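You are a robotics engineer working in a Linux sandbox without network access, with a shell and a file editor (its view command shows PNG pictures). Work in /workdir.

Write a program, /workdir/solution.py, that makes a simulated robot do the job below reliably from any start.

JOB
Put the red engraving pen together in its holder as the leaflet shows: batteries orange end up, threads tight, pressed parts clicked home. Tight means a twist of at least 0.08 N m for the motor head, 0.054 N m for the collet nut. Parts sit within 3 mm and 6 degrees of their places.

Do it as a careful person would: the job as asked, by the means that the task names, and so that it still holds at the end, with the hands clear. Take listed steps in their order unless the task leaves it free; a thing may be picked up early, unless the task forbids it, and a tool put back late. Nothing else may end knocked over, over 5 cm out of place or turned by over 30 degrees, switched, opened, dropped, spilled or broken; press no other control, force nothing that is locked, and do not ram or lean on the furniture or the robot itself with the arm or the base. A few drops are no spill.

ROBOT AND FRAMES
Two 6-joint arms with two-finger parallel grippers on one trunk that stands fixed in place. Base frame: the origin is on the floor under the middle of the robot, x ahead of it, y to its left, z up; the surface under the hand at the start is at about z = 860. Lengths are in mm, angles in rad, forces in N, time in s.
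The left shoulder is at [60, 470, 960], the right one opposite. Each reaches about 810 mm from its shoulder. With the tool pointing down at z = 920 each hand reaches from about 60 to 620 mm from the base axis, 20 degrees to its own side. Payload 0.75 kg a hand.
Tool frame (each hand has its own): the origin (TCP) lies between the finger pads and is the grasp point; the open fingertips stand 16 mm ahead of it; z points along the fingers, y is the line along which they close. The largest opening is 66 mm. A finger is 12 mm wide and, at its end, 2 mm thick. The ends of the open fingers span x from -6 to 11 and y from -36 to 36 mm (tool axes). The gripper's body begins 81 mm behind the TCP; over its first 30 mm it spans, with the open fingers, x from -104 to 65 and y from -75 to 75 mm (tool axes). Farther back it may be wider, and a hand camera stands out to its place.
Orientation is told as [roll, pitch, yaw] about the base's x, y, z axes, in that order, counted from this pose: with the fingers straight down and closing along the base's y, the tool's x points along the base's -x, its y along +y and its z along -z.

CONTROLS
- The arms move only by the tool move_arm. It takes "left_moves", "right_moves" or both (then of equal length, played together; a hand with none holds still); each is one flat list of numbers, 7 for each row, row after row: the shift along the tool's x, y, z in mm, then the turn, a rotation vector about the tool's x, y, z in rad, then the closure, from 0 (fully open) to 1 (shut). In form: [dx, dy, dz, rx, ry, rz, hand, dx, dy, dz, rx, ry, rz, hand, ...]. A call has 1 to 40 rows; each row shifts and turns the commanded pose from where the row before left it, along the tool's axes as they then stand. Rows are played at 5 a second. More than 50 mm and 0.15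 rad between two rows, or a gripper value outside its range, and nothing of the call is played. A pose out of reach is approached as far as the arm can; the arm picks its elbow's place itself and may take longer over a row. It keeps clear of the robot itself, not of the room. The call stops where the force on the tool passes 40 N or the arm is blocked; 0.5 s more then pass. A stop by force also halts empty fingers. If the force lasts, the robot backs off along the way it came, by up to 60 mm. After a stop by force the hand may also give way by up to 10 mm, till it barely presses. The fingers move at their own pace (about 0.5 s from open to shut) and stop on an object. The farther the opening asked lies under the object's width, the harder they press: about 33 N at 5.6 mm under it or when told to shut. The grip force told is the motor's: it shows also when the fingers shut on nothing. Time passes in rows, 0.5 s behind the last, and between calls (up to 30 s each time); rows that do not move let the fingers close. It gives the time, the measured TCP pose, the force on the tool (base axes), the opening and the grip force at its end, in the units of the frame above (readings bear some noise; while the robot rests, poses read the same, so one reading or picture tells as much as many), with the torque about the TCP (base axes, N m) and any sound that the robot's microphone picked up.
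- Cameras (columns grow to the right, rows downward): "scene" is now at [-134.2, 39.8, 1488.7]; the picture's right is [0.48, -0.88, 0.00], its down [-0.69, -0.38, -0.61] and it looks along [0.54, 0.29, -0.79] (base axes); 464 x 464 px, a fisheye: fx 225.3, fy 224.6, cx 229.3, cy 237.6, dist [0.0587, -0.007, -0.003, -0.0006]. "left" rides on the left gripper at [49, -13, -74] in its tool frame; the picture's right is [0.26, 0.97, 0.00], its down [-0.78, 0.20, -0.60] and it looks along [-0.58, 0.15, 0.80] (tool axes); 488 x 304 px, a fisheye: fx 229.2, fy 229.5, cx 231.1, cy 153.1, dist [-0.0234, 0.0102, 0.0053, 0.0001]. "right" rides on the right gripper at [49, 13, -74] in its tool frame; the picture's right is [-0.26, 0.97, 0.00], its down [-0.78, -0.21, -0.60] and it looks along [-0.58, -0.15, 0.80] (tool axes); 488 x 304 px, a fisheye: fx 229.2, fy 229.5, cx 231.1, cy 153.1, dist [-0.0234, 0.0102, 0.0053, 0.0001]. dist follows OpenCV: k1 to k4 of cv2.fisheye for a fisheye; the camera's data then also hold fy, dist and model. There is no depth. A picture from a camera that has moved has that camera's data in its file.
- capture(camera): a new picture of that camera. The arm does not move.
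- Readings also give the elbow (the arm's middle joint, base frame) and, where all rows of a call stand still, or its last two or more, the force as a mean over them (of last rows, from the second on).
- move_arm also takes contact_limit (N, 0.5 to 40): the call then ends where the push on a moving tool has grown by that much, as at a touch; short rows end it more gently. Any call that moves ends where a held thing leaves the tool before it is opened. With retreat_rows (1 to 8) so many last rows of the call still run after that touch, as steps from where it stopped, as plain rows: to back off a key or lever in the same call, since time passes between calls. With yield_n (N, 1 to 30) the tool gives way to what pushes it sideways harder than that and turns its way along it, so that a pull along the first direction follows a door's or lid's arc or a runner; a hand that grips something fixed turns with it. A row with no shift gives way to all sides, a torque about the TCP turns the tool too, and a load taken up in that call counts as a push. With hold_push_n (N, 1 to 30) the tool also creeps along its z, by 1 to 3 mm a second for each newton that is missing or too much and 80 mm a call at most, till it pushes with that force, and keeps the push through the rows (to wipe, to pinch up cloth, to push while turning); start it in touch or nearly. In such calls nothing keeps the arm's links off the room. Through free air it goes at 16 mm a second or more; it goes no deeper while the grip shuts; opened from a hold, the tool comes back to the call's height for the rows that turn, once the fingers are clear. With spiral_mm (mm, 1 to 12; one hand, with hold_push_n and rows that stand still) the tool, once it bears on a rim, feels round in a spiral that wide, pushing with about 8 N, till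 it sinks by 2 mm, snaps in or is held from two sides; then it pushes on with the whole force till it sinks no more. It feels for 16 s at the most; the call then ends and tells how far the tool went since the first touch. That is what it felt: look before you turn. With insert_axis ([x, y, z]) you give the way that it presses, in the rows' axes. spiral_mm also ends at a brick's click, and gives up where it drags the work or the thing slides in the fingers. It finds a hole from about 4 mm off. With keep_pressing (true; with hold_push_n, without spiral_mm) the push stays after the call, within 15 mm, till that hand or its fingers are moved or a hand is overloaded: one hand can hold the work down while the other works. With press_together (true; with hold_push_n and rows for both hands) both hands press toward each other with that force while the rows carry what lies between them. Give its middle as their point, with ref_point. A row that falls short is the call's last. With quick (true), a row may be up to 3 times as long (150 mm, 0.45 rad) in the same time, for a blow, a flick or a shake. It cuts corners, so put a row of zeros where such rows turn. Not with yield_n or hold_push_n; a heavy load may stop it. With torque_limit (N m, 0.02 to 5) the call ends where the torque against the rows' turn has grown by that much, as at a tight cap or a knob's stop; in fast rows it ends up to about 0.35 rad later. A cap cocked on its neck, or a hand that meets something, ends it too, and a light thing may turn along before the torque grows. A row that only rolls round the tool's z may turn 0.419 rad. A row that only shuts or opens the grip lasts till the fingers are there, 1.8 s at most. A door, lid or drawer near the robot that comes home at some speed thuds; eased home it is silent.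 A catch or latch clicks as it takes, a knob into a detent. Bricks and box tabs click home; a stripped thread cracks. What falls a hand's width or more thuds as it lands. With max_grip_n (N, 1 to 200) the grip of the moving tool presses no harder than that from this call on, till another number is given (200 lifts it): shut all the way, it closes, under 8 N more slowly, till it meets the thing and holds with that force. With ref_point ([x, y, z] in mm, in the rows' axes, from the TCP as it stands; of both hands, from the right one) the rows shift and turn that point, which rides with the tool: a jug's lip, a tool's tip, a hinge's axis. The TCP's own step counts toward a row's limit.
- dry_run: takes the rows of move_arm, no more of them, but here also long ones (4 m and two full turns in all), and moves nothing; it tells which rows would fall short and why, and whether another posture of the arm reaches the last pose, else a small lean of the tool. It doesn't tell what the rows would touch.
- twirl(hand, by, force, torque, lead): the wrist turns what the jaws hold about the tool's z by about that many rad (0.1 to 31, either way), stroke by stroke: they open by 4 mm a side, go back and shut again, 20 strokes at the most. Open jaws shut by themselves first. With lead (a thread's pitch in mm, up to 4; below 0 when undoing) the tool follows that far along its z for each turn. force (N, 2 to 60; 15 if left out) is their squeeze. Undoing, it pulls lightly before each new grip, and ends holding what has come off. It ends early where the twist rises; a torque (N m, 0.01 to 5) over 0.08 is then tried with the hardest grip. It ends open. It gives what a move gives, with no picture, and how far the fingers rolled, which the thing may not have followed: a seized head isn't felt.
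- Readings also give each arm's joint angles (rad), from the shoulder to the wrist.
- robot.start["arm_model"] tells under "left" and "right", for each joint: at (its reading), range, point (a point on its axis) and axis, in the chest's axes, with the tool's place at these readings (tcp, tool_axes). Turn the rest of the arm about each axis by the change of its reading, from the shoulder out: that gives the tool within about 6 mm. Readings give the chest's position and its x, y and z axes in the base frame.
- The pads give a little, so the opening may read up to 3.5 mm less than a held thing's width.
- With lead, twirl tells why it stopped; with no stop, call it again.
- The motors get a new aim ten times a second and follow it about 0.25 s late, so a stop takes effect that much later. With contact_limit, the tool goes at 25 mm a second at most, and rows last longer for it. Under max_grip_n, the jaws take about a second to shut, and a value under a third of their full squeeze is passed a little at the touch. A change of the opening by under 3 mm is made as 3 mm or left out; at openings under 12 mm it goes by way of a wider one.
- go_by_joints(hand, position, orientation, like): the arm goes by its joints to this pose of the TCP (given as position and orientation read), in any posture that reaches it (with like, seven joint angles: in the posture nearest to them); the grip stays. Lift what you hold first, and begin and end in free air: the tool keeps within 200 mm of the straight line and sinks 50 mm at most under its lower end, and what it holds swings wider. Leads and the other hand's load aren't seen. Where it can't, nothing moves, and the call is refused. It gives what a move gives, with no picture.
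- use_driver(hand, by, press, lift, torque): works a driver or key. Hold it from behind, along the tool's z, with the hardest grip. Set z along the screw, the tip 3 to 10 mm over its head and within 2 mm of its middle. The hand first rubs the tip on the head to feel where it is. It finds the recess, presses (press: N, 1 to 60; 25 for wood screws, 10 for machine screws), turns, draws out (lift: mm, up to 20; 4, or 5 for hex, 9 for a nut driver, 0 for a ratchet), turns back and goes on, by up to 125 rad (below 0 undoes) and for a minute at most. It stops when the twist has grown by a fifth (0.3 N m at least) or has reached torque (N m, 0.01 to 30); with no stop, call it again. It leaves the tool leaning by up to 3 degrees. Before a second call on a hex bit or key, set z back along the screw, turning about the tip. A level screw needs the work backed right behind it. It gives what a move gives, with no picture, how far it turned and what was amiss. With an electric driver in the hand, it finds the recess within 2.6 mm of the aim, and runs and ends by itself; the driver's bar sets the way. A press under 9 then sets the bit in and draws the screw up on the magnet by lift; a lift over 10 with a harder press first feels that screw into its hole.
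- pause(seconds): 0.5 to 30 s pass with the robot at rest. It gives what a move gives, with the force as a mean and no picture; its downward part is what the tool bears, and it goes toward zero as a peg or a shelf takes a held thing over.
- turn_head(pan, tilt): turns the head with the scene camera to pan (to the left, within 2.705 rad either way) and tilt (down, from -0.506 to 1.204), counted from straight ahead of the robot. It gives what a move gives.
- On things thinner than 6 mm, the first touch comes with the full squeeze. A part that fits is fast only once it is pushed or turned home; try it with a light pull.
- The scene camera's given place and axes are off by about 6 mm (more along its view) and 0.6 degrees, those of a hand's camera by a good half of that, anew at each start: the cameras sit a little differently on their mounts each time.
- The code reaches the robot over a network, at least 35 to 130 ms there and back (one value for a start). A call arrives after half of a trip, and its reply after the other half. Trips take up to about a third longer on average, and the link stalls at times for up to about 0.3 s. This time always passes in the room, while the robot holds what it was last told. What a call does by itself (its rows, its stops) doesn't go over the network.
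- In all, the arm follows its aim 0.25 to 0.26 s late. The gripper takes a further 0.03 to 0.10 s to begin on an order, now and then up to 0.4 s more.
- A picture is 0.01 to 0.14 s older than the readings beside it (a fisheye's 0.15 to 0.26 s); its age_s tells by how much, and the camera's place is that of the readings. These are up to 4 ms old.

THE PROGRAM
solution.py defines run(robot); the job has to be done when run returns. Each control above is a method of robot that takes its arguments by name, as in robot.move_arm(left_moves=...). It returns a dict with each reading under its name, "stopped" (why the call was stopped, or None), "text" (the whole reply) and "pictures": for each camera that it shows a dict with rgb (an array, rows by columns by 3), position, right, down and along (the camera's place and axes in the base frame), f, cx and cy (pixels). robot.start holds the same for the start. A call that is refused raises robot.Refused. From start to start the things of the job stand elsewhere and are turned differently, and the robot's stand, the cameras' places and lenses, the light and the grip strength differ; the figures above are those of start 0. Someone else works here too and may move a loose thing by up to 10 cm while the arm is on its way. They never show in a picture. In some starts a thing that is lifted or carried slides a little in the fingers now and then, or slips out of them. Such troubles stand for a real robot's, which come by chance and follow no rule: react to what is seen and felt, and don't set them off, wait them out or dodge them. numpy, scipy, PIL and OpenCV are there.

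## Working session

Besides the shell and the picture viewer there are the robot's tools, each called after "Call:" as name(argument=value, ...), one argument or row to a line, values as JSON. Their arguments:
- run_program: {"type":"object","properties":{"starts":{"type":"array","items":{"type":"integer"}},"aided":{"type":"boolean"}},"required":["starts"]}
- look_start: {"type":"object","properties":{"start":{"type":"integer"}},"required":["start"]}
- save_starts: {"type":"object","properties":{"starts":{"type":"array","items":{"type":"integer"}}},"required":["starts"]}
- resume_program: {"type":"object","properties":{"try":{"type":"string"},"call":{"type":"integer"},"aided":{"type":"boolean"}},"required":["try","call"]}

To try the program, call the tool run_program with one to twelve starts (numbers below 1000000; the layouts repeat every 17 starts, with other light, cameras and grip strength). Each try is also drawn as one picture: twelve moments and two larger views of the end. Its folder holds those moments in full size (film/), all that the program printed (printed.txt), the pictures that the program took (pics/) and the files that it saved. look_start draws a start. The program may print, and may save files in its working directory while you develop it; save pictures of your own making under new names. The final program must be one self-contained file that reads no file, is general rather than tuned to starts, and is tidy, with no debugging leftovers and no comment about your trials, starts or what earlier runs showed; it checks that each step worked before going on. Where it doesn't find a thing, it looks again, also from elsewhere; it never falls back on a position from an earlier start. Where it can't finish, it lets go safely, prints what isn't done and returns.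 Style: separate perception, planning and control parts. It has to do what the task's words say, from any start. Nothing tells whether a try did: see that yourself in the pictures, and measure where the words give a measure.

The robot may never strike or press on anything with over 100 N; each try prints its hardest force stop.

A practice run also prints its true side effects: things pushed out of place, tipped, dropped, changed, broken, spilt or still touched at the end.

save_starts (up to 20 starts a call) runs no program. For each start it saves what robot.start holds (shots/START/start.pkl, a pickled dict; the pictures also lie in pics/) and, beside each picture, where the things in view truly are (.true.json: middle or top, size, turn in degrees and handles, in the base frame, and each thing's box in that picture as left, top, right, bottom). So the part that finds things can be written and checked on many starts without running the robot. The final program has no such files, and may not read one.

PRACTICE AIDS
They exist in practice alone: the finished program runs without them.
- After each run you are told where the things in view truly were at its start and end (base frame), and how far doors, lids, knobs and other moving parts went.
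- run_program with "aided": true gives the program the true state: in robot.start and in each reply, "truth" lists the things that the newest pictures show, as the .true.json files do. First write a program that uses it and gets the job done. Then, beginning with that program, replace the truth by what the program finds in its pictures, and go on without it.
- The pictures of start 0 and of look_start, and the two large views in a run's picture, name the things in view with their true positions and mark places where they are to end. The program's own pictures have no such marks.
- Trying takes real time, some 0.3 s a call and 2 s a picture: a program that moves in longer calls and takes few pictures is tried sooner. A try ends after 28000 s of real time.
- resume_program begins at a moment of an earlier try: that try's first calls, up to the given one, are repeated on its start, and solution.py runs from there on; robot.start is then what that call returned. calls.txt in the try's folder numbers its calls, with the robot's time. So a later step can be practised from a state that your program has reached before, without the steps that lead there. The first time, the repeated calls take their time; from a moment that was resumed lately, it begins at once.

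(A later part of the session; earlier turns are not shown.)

View /workdir/tmp/a.png

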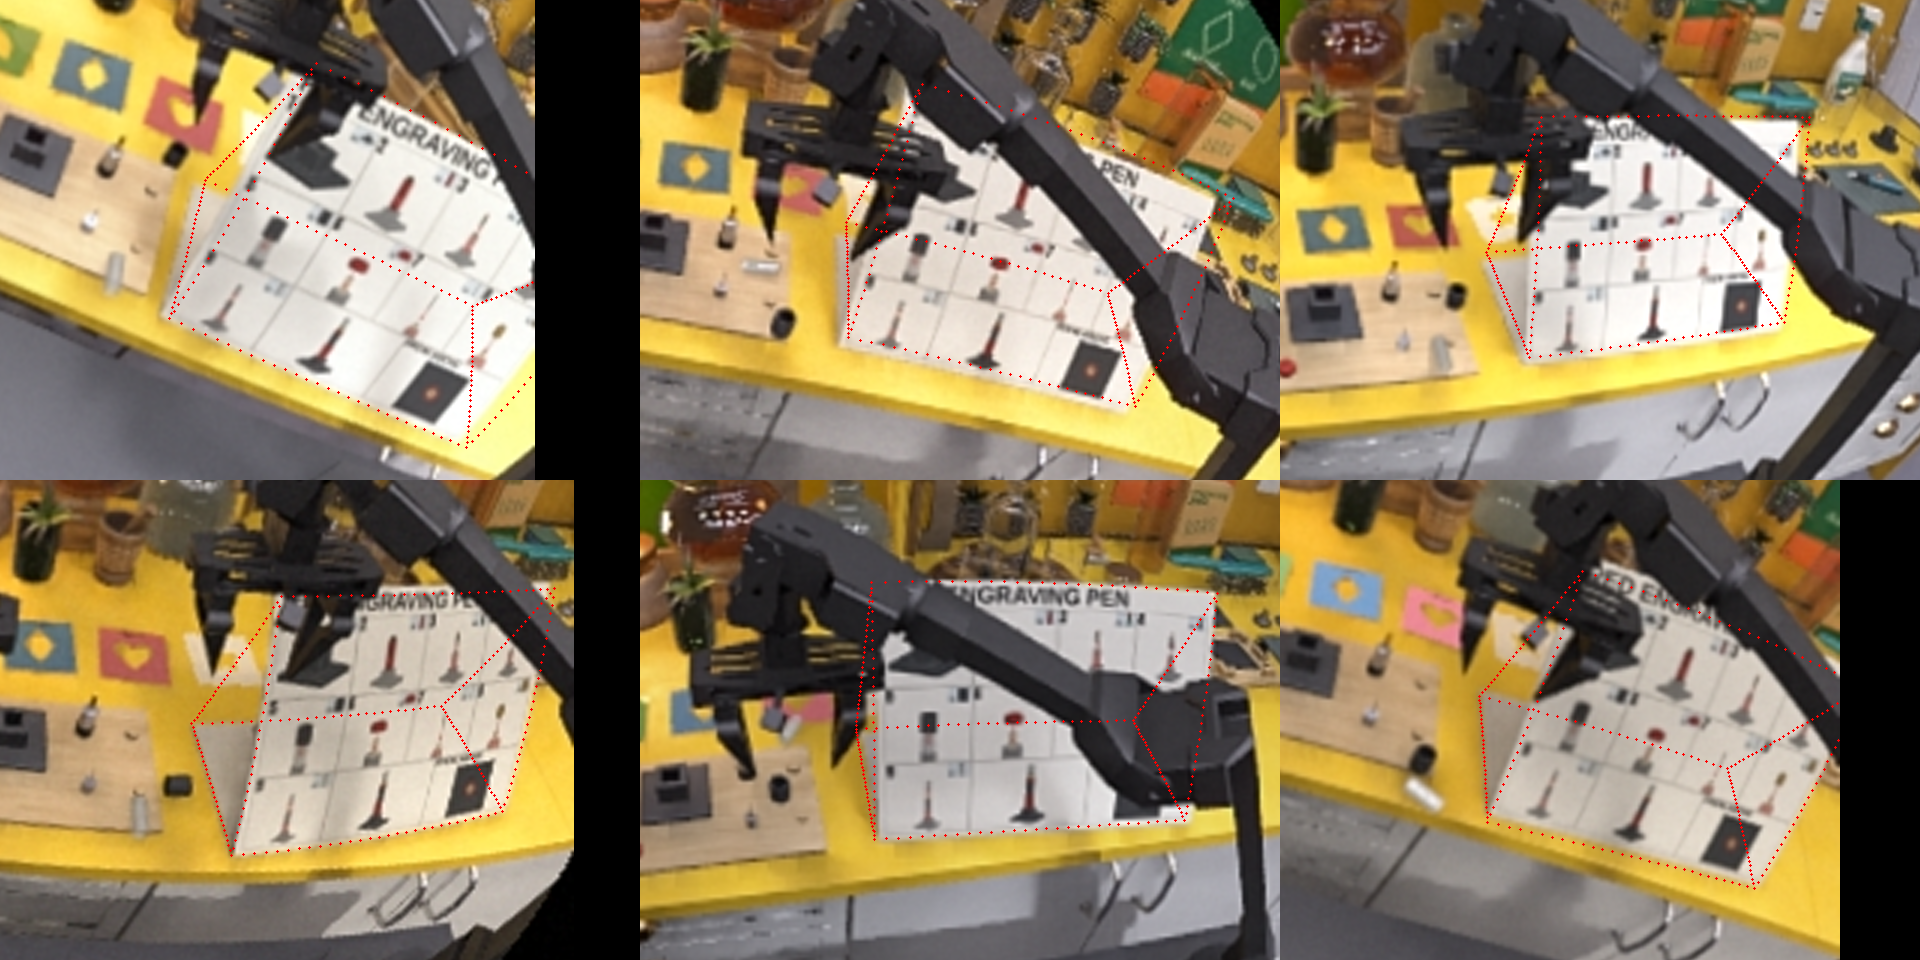

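```bash
cd /workdir && ls . dev && cat mk && wc -l dev/*.py
```

```text
.:
__pycache__
dev
mk
old
pics
pr
runs
shots
solution.py
start0
tmp
tools

dev:
a_geom.py
b_model.py
base.py
c_see.py
d_plan.py
e_ctrl.py
f_job.py
kin.py
vis.py
x1.py
x10.py
x11.py
x12.py
x13.py
x14.py
x15.py
x16.py
x17.py
x18.py
x19.py
x2.py
x20.py
x21.py
x22.py
x23.py
x24.py
x25.py
x26.py
x27.py
x3.py
x4.py
x5.py
x6.py
x7.py
x8.py
x9.py
xc.py
z_dev.py
#!/bin/sh
# mk [experiment] : build solution.py
cd /workdir/dev
if [ -n "$1" ]; then cat a_geom.py b_model.py c_see.py d_plan.py e_ctrl.py f_job.py z_dev.py xc.py $1.py > ../solution.py
else cat a_geom.py b_model.py c_see.py d_plan.py e_ctrl.py f_job.py g_run.py > ../solution.py; fi
python -m py_compile ../solution.py
   174 dev/a_geom.py
   236 dev/b_model.py
    36 dev/base.py
   338 dev/c_see.py
   187 dev/d_plan.py
   205 dev/e_ctrl.py
    55 dev/f_job.py
    32 dev/kin.py
   107 dev/vis.py
    21 dev/x1.py
    14 dev/x10.py
    11 dev/x11.py
    23 dev/x12.py
    17 dev/x13.py
    15 dev/x14.py
    12 dev/x15.py
     9 dev/x16.py
    11 dev/x17.py
    10 dev/x18.py
    16 dev/x19.py
    25 dev/x2.py
    15 dev/x20.py
    20 dev/x21.py
    17 dev/x22.py
    18 dev/x23.py
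    15 dev/x24.py
    21 dev/x25.py
    11 dev/x26.py
    13 dev/x27.py
    16 dev/x3.py
    22 dev/x4.py
     7 dev/x5.py
    13 dev/x6.py
    17 dev/x7.py
    19 dev/x8.py
    18 dev/x9.py
    88 dev/xc.py
    53 dev/z_dev.py
  1937 total
```

```bash
cd /workdir && cat dev/a_geom.py dev/b_model.py
```

```text
"""Puts the red engraving pen together in its holder.

Perception fits edge models of the parts to the camera pictures and learns from them how far the arms'
readings are off.  Planning chooses hands, grips and paths that are in reach and clear.  Control moves
the soft arms in closed loop.  The job at the end strings the leaflet's steps together and checks each.
Lengths are in mm, angles in rad, and poses are 4 x 4 matrices in the base frame unless said otherwise.
"""
import itertools

import cv2
import numpy as np
from scipy.spatial import ConvexHull
from scipy.spatial.transform import Rotation

# ======================================================================================================
# Geometry
# ======================================================================================================

DEG = np.pi / 180
UP = np.array([0., 0., 1.])
FINGERS_DOWN = np.diag([-1., 1., -1.])


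class Trouble(Exception):
    """A step did not work out."""


def norm(v):
    return np.linalg.norm(v, axis=-1)


def unit(v):
    return v / (norm(v)[..., None] + 1e-12)


def wrap(angle):
    return (angle + np.pi) % (2 * np.pi) - np.pi


def rot(vector):
    return cv2.Rodrigues(np.asarray(vector, float))[0]


def rot_x(a):
    return rot([a, 0, 0])


def rot_y(a):
    return rot([0, a, 0])


def rot_z(a):
    return rot([0, 0, a])


def rotvec(R):
    return Rotation.from_matrix(R).as_rotvec()


def swing(a, b):
    """The shortest rotation vector that takes direction a to direction b."""
    axis = np.cross(a, b)
    return unit(axis) * np.arctan2(norm(axis), a @ b)


def pose(p=(0, 0, 0), R=np.eye(3)):
    T = np.eye(4)
    T[:3, :3], T[:3, 3] = R, p
    return T


def inverse(T):
    return np.linalg.inv(T)


def apply(T, points):
    return np.asarray(points, float) @ T[:3, :3].T + T[:3, 3]


def shifted(T, by):
    return pose(T[:3, 3] + by, T[:3, :3])


def nudged(T, twist, about=None):
    """T shifted by twist[:3] and turned by twist[3:] about its own origin or the given point."""
    centre = T[:3, 3] if about is None else about
    R = rot(twist[3:])
    return pose(centre + R @ (T[:3, 3] - centre) + twist[:3], R @ T[:3, :3])


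def twist_between(A, B):
    return np.r_[B[:3, 3] - A[:3, 3], rotvec(B[:3, :3] @ A[:3, :3].T)]


def lever(offset):
    """Turns a twist about one point into the same twist about a point that lies this far from it."""
    M = np.eye(6)
    M[:3, 3:] = np.cross(offset, np.eye(3))
    return M


def both(R):
    """Applies a rotation to both halves of a twist."""
    return np.kron(np.eye(2), R)


def leaning(azimuth, tilt):
    """Tool axes with the fingers leaning from straight down toward the azimuth, the camera below them."""
    return rot_z(azimuth) @ rot_y(-tilt) @ FINGERS_DOWN


def heading(v):
    return np.arctan2(v[1], v[0])


class Linkage:
    """Kinematics of one arm.  Joints: waist, shoulder, elbow, forearm roll, wrist pitch, tool turn."""
    UPPER, CRANK, FORE, HAND = 305.85, 0.196, 300., 199.7
    FLANGE = np.array([[0., 0., 1.], [0., 1., 0.], [-1., 0., 0.]])
    LOW = np.array([-3.05, -1.81, 0.04, -3.05, -1.83, -3.05])
    HIGH = np.array([3.05, 1.22, 3.10, 3.05, 2.19, 3.05])

    def __init__(self, side, shoulder):
        self.shoulder = shoulder
        self.mirror = 1 if side == 'right' else -1
        self.signs = np.array([self.mirror, 1, 1, self.mirror, 1, self.mirror])

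    def from_reading(self, angles):
        return np.delete(angles, 2) * self.signs

    def to_reading(self, q):
        return np.insert(q * self.signs, 2, 0.)

    def chain(self, q):
        """The tool's pose, and a point on each joint's axis with that axis."""
        waist = rot_z(q[0])
        elbow = self.shoulder + waist @ rot_y(q[1] + self.CRANK)[:, 2] * self.UPPER
        fore = waist @ rot_y(q[1] + q[2] - np.pi / 2)
        wrist = elbow + fore[:, 0] * self.FORE
        rolled = fore @ rot_x(q[3])
        R = rolled @ rot_y(q[4]) @ rot_x(q[5]) @ self.FLANGE
        points = np.array([self.shoulder, self.shoulder, elbow, wrist, wrist, wrist])
        axes = np.array([UP, waist[:, 1], waist[:, 1], fore[:, 0], rolled[:, 1], R[:, 2]])
        return pose(wrist + R[:, 2] * self.HAND, R), points, axes

    def forward(self, q):
        return self.chain(q)[0]

    def jacobian(self, q):
        T, points, axes = self.chain(q)
        return np.vstack([np.cross(axes, T[:3, 3] - points).T, axes.T])

    def slack(self, T):
        """How much farther the arm could stretch at this pose."""
        return self.UPPER + self.FORE - norm(T[:3, 3] - T[:3, 2] * self.HAND - self.shoulder)

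    def solve(self, T, near=np.zeros(6)):
        """The joint angles for a pose, with the wrist as near to the given angles as can be, or None."""
        w = T[:3, 3] - T[:3, 2] * self.HAND - self.shoulder
        d = norm(w)
        if not 100 < d < self.UPPER + self.FORE:
            return None
        upper = np.arccos((self.UPPER ** 2 + d * d - self.FORE ** 2) / (2 * self.UPPER * d))
        fore = np.arccos((self.FORE ** 2 + d * d - self.UPPER ** 2) / (2 * self.FORE * d))
        slope = np.arccos(w[2] / d)
        arm = [heading(w), slope - upper - self.CRANK, upper + fore + self.CRANK]
        M = (rot_z(arm[0]) @ rot_y(slope + fore - np.pi / 2)).T @ T[:3, :3] @ self.FLANGE.T
        pitch = np.arccos(np.clip(M[0, 0], -1, 1))
        options = [np.array(arm + [np.arctan2(s * M[1, 0], -s * M[2, 0]), s * pitch,
                                   np.arctan2(s * M[0, 1], s * M[0, 2])]) for s in (1, -1)]
        options = [q for q in options if (q > self.LOW).all() and (q < self.HIGH).all()]
        return min(options, key=lambda q: abs(q[3] - near[3]), default=None)


# ======================================================================================================
# Models of the things
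# ======================================================================================================

def stations(length, spacing):
    """Evenly spread fractions of a line, as a column."""
    n = max(2, int(round(length / spacing)))
    return ((np.arange(n) + .5) / n)[:, None]


class Hull:
    """A convex solid that hides things and is in the way, but has no edges to look for."""

    def __init__(self, corners):
        self.corners = np.array(corners, float)
        self.planes = np.unique(ConvexHull(self.corners).equations.round(6), axis=0)

    def edges(self, eye):
        return []

    def hides(self, points, eye, grow):
        height = points @ self.planes[:, :3].T + self.planes[:, 3] - grow
        rate = (eye - points) @ self.planes[:, :3].T + 1e-9
        crossing = -height / rate
        return (np.where(rate < 0, crossing, 0).max(1).clip(0) < np.where(rate > 0, crossing, 1).min(1).clip(None, 1))

    def distance(self, points):
        return (points @ self.planes[:, :3].T + self.planes[:, 3]).max(1)

    def surface(self, spacing):
        """Points over the solid's skin, for clearance checks."""
        hull = ConvexHull(self.corners)
        points = [self.corners]
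        for a, b, c in self.corners[hull.simplices]:
            n = int(max(norm(a - b), norm(b - c), norm(c - a)) / spacing) + 1
            points.append([a + (b - a) * i / n + (c - a) * j / n for i in range(n + 1) for j in range(n + 1 - i)])
        points = np.vstack(points)
        return points[np.sort(np.unique(np.round(points / spacing * 1.5), axis=0, return_index=True)[1])]


class Box(Hull):
    """A box whose edges may be rounded; a rounded edge shows only where it bounds the outline."""

    def __init__(self, low, high, fillet=0., spacing=5., trust=1., foot=1.):
        super().__init__(list(itertools.product(*zip(low, high))))
        self.low, self.high = np.array(low, float), np.array(high, float)
        self.fillet, self.spacing, self.trust, self.foot = fillet, spacing, trust, foot

    def edges(self, eye):
        found = []
        for a, i, j in itertools.product(range(3) if self.trust else (), (-1, 1), (-1, 1)):
            b, c = (a + 1) % 3, (a + 2) % 3
            start, along = self.low.copy(), np.eye(3)[a]
            start[b] = self.high[b] if i > 0 else self.low[b]
            start[c] = self.high[c] if j > 0 else self.low[c]
            trust = self.trust * (self.foot if a != 2 and start[2] == self.low[2] else 1)
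            view = eye - start
            faces = int(view[b] * i > 0) + int(view[c] * j > 0)
            if not trust or faces == 0 or (faces == 2 and self.fillet):
                continue
            out = unit(np.array([-view[c], view[b]]))
            start[[b, c]] += self.fillet * (out * np.sign(out @ [i, j]) - [i, j])
            length = self.high[a] - self.low[a] - 2 * self.fillet
            points = start + along * (self.fillet + length * stations(length, self.spacing))
            found.append((points, np.tile(along, (len(points), 1)), trust))
        return found

    def hides(self, points, eye, grow):
        return super().hides(points, eye, grow - 0.45 * self.fillet * (grow < 0))

    def distance(self, points):
        beyond = np.maximum(self.low - points, points - self.high)
        return norm(beyond.clip(0)) + beyond.max(1).clip(None, 0)


class Round:
    """A turned solid about an upright axis: bands (z0, r0, z1, r1), and rims (z, r) that show as circles."""

    def __init__(self, bands, rims, at=(0, 0, 0), spacing=2.5, trust=1., clear=False):
        self.bands, self.rims, self.at = bands, rims, np.array(at, float)
        self.spacing, self.trust, self.clear = spacing, trust, clear

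    def edges(self, eye):
        eye = eye - self.at
        found = []
        for z0, r0, z1, r1 in self.bands:
            grazing = (r0 + (r1 - r0) / (z1 - z0) * (eye[2] - z0)) / (norm(eye[:2]) + 1e-9)
            for a in heading(eye) + np.arccos(grazing) * np.array([-1, 1]) if abs(grazing) < 1 else ():
                start = np.array([r0 * np.cos(a), r0 * np.sin(a), z0])
                line = np.array([r1 * np.cos(a), r1 * np.sin(a), z1]) - start
                points = self.at + start + line * stations(norm(line), self.spacing)
                found.append((points, np.tile(unit(line), (len(points), 1)), self.trust))
        for z, r in self.rims:
            a = heading(eye) + 2 * np.pi * stations(2 * np.pi * max(r, 3), self.spacing)[:, 0]
            points = self.at + np.c_[r * np.cos(a), r * np.sin(a), z + 0 * a]
            found.append((points, np.c_[-np.sin(a), np.cos(a), 0 * a], self.trust * .5))
        return found

    def hides(self, points, eye, grow):
        sight, points = eye - points + 1e-9, points - self.at
        hidden = np.zeros(len(points), bool)
        for z0, r0, z1, r1 in () if self.clear else self.bands:
            ends = (np.array([[z0 - grow], [z1 + grow]]) - points[:, 2]) / sight[:, 2]
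            first, last = ends.min(0).clip(0), ends.max(0).clip(None, 1)
            taper = (r1 - r0) / (z1 - z0)
            radius, widening = r0 + grow + taper * (points[:, 2] - z0), taper * sight[:, 2]
            a = (sight[:, :2] ** 2).sum(1) - widening ** 2
            b = (points[:, :2] * sight[:, :2]).sum(1) - radius * widening
            c = (points[:, :2] ** 2).sum(1) - radius ** 2
            t = np.array([first, last, np.clip(-b / a.clip(1e-9), first, last)])
            hidden |= (last > first) & (((a * t + 2 * b) * t + c).min(0) < 0)
        return hidden

    def distance(self, points):
        points = points - self.at
        radius, z = norm(points[:, :2]), points[:, 2]
        beyond = np.array([[radius - max(r0, r1), np.maximum(z0 - z, z - z1)] for z0, r0, z1, r1 in self.bands])
        return (np.linalg.norm(beyond.clip(0), axis=1) + beyond.max(1).clip(None, 0)).min(0)

    def surface(self, spacing):
        a = np.arange(8) * np.pi / 4
        return self.at + np.vstack([np.c_[r * np.cos(a), r * np.sin(a), z + 0 * a] for z0, r0, z1, r1 in self.bands
                                    for z, r in np.linspace([z0, r0], [z1, r1], int((z1 - z0) / spacing) + 2)])


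class Squashed:
    """A round solid that is pressed to an oval along its y."""

    def __init__(self, shape, share):
        self.shape, self.scale = shape, np.array([1, share, 1])

    def edges(self, eye):
        return [(points * self.scale, unit(tangents * self.scale), trust)
                for points, tangents, trust in self.shape.edges(eye / self.scale)]

    def hides(self, points, eye, grow):
        return self.shape.hides(points / self.scale, eye / self.scale, grow)

    def distance(self, points):
        return self.shape.distance(points / self.scale)


class Body:
    """A rigid thing.  `place` is its pose in the frame of what carries it: a hand, a body or nothing."""

    def __init__(self, name, shapes, place=np.eye(4), carrier=None):
        self.name, self.shapes, self.place, self.carrier = name, shapes, place, carrier

    @property
    def pose(self):
        return self.place if self.carrier is None else self.carrier.pose @ self.place

    def put(self, T, carrier):
        self.place = T if carrier is None else inverse(carrier.pose) @ T
        self.carrier = carrier

    def rides_on(self, other):
        return self is other or self.carrier is other or (isinstance(self.carrier, Body) and self.carrier.rides_on(other))

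    def point(self, height):
        return apply(self.pose, UP * height)


TABLE_Z = 860.
BOARD_TOP = 9.

# The board's frame lies on the table under its middle; each part's frame lies in the middle of its foot.
BOARD = [Box((-89, -177.2, 0), (89, 177.2, BOARD_TOP), spacing=12, trust=.3),
         Box((-26.5, 72, BOARD_TOP), (69, 171.5, 22.7), spacing=8, trust=.5, foot=.5),
         Round([(0, 7.95, 16, 7.95)], [(0, 7.95), (16, 7.95)], at=(-39.9, -91.7, BOARD_TOP), spacing=4),
         Round([(0, 8.8, 7.8, 8.8)], [(0, 8.8), (7.8, 8.8)], at=(45, -152.7, BOARD_TOP), spacing=5, trust=.5),
         Round([(0, 6.6, 7.8, 6.6)], [(0, 6.6), (7.8, 6.6)], at=(-40, -152.5, BOARD_TOP), spacing=5, trust=.5)]
HOLDER = [Box((-44.5, -44.5, 0), (44.5, 44.5, 12), fillet=2, foot=.3),
          Box((-18.85, -18.85, 12), (18.85, 18.85, 41.9), spacing=4, foot=.5),
          Box((-11.35, -11.35, 41.85), (11.35, 11.35, 41.9), spacing=4, foot=0)]
HOLDER_AT = (20, 0, BOARD_TOP)
LEAFLET = [Hull([(x, y, z) for x, z in ((-97, 0), (97, 0), (38, 265)) for y in (-210, 210)])]


class Part(Body):
    """A part of the pen: its model, its length, and its place on the board if it has one."""
    KINDS = {
        'barrel': (96, (48.15, 93.8, 9), [Box((-10.8, -10.8, 0), (10.8, 10.8, 86), fillet=2.5, spacing=3),
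                                          Round([(86, 8.05, 95.8, 8.05)], [(95.8, 8.05), (95.8, 6.3)], spacing=2)]),
        'battery': (44, (48.3, 148.8, 9), [Round([(0, 5.05, 42.8, 5.05)], [(0, 5.05), (30.8, 5.05), (42.8, 5.05)])]),
        'second battery': (44, (-6.6, 148.8, 9), [Round([(0, 5.05, 42.8, 5.05)], [(0, 5.05), (30.8, 5.05), (42.8, 5.05)])]),
        'motor head': (66, (45, -91.9, 9), [Round([(0, 11.4, 16, 11.4), (16, 9.45, 43, 9.45), (43, 3.5, 66, 3.5)],
                                                  [(0, 11.4), (16, 9.45), (43, 9.1), (66, 3.5)], spacing=2)]),
        'sleeve': (28, None, [Round([(0, 12.9, 28, 12.9)], [(0, 12.7), (0, 9.8), (28, 12.7), (28, 9.8)])]),
        'nose ring': (9, (-59.7, 55, 9), [Round([(0, 12.7, 5, 12.7), (5, 12.7, 9, 10.45)],
                                                [(0, 12.7), (9, 10.45), (9, 3.65)], spacing=2)]),
        'burr': (38, (-39.9, -91.7, 14), [Round([(0, 1.17, 38, 1.17)], [], spacing=1.5)]),
        'collet nut': (15.5, (-63.5, 112, 9), [Round([(0, 6.9, 12, 6.9), (12, 6.9, 15.5, 5)],
                                                     [(0, 6.9), (15.5, 5)], spacing=1.5)]),
        'cap': (46, None, [Round([(0, 10, 46, 10)], [(0, 10), (46, 9.3)], clear=True)]),
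    }

    def __init__(self, name):
        self.length, self.home, shapes = self.KINDS[name]
        super().__init__(name, shapes)
        self.skin = np.vstack([shape.surface(8) for shape in shapes])


class Gripper:
    """The shape of a hand in its tool frame."""
    TIP = np.array([3.8, 0, 15.4])
    FINGER = Hull([(-.7, 0, 15.4), (8.3, 0, 15.4), (-.7, 2.6, 15.4), (8.9, 2.6, 15.4), (-26, 7, -52), (19, 6.5, -48),
                   (20, 26, -39), (-22, 26, -39)])
    KNUCKLE = Box((-29, 7, -72), (29, 32, -42), trust=0)
    # Edges of one finger that its own camera sees: start, end, number of samples, least contrast.
    OUTLINE = [((-.71, .05, 15.37), (8.25, .1, 15.44), 4, 8), ((-.71, .05, 15.37), (-20.13, 5.43, -38.35), 14, 8),
               ((9.33, 3.13, 13.55), (19.22, 23.86, -35.07), 14, 8), ((2.62, 2.08, -1.93), (-14.41, 6.6, -50.12), 10, 1.5),
               ((2.62, 2.08, -1.93), (9.74, 5.56, -37.92), 10, 1.5)]

    def __init__(self, mount):
        x, y, z = mount[:3, 3]
        self.frame = [Box((-32, -76, -103), (24, 76, -70), trust=0), Box((-107, -25, -137), (-30, 25, -85), trust=0),
                      Box((-38, -32, -225), (32, 32, -100), trust=0)]
        self.camera = Box((20, y - 13, z - 22), (x + 19, y + 13, z + 8), trust=0)
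        self.frame_skin = np.vstack([box.surface(22) for box in self.frame] + [self.camera.surface(14)])
        self.finger_skin = np.vstack([self.FINGER.surface(6), self.KNUCKLE.surface(16)])

    @staticmethod
    def jaws(width):
        """Frames of the two fingers; the second is mirrored."""
        return [pose((0, side * width / 2, 0), np.diag([1., side, 1.])) for side in (1, -1)]

    def solids(self, T, width, camera=True):
        """The hand's solids with their poses."""
        return ([(shape, T @ jaw) for jaw in self.jaws(width) for shape in (self.FINGER, self.KNUCKLE)]
                + [(shape, T) for shape in self.frame + [self.camera] * camera])

    def fingers_skin(self, width):
        return np.vstack([apply(jaw, self.finger_skin) for jaw in self.jaws(width)])
```

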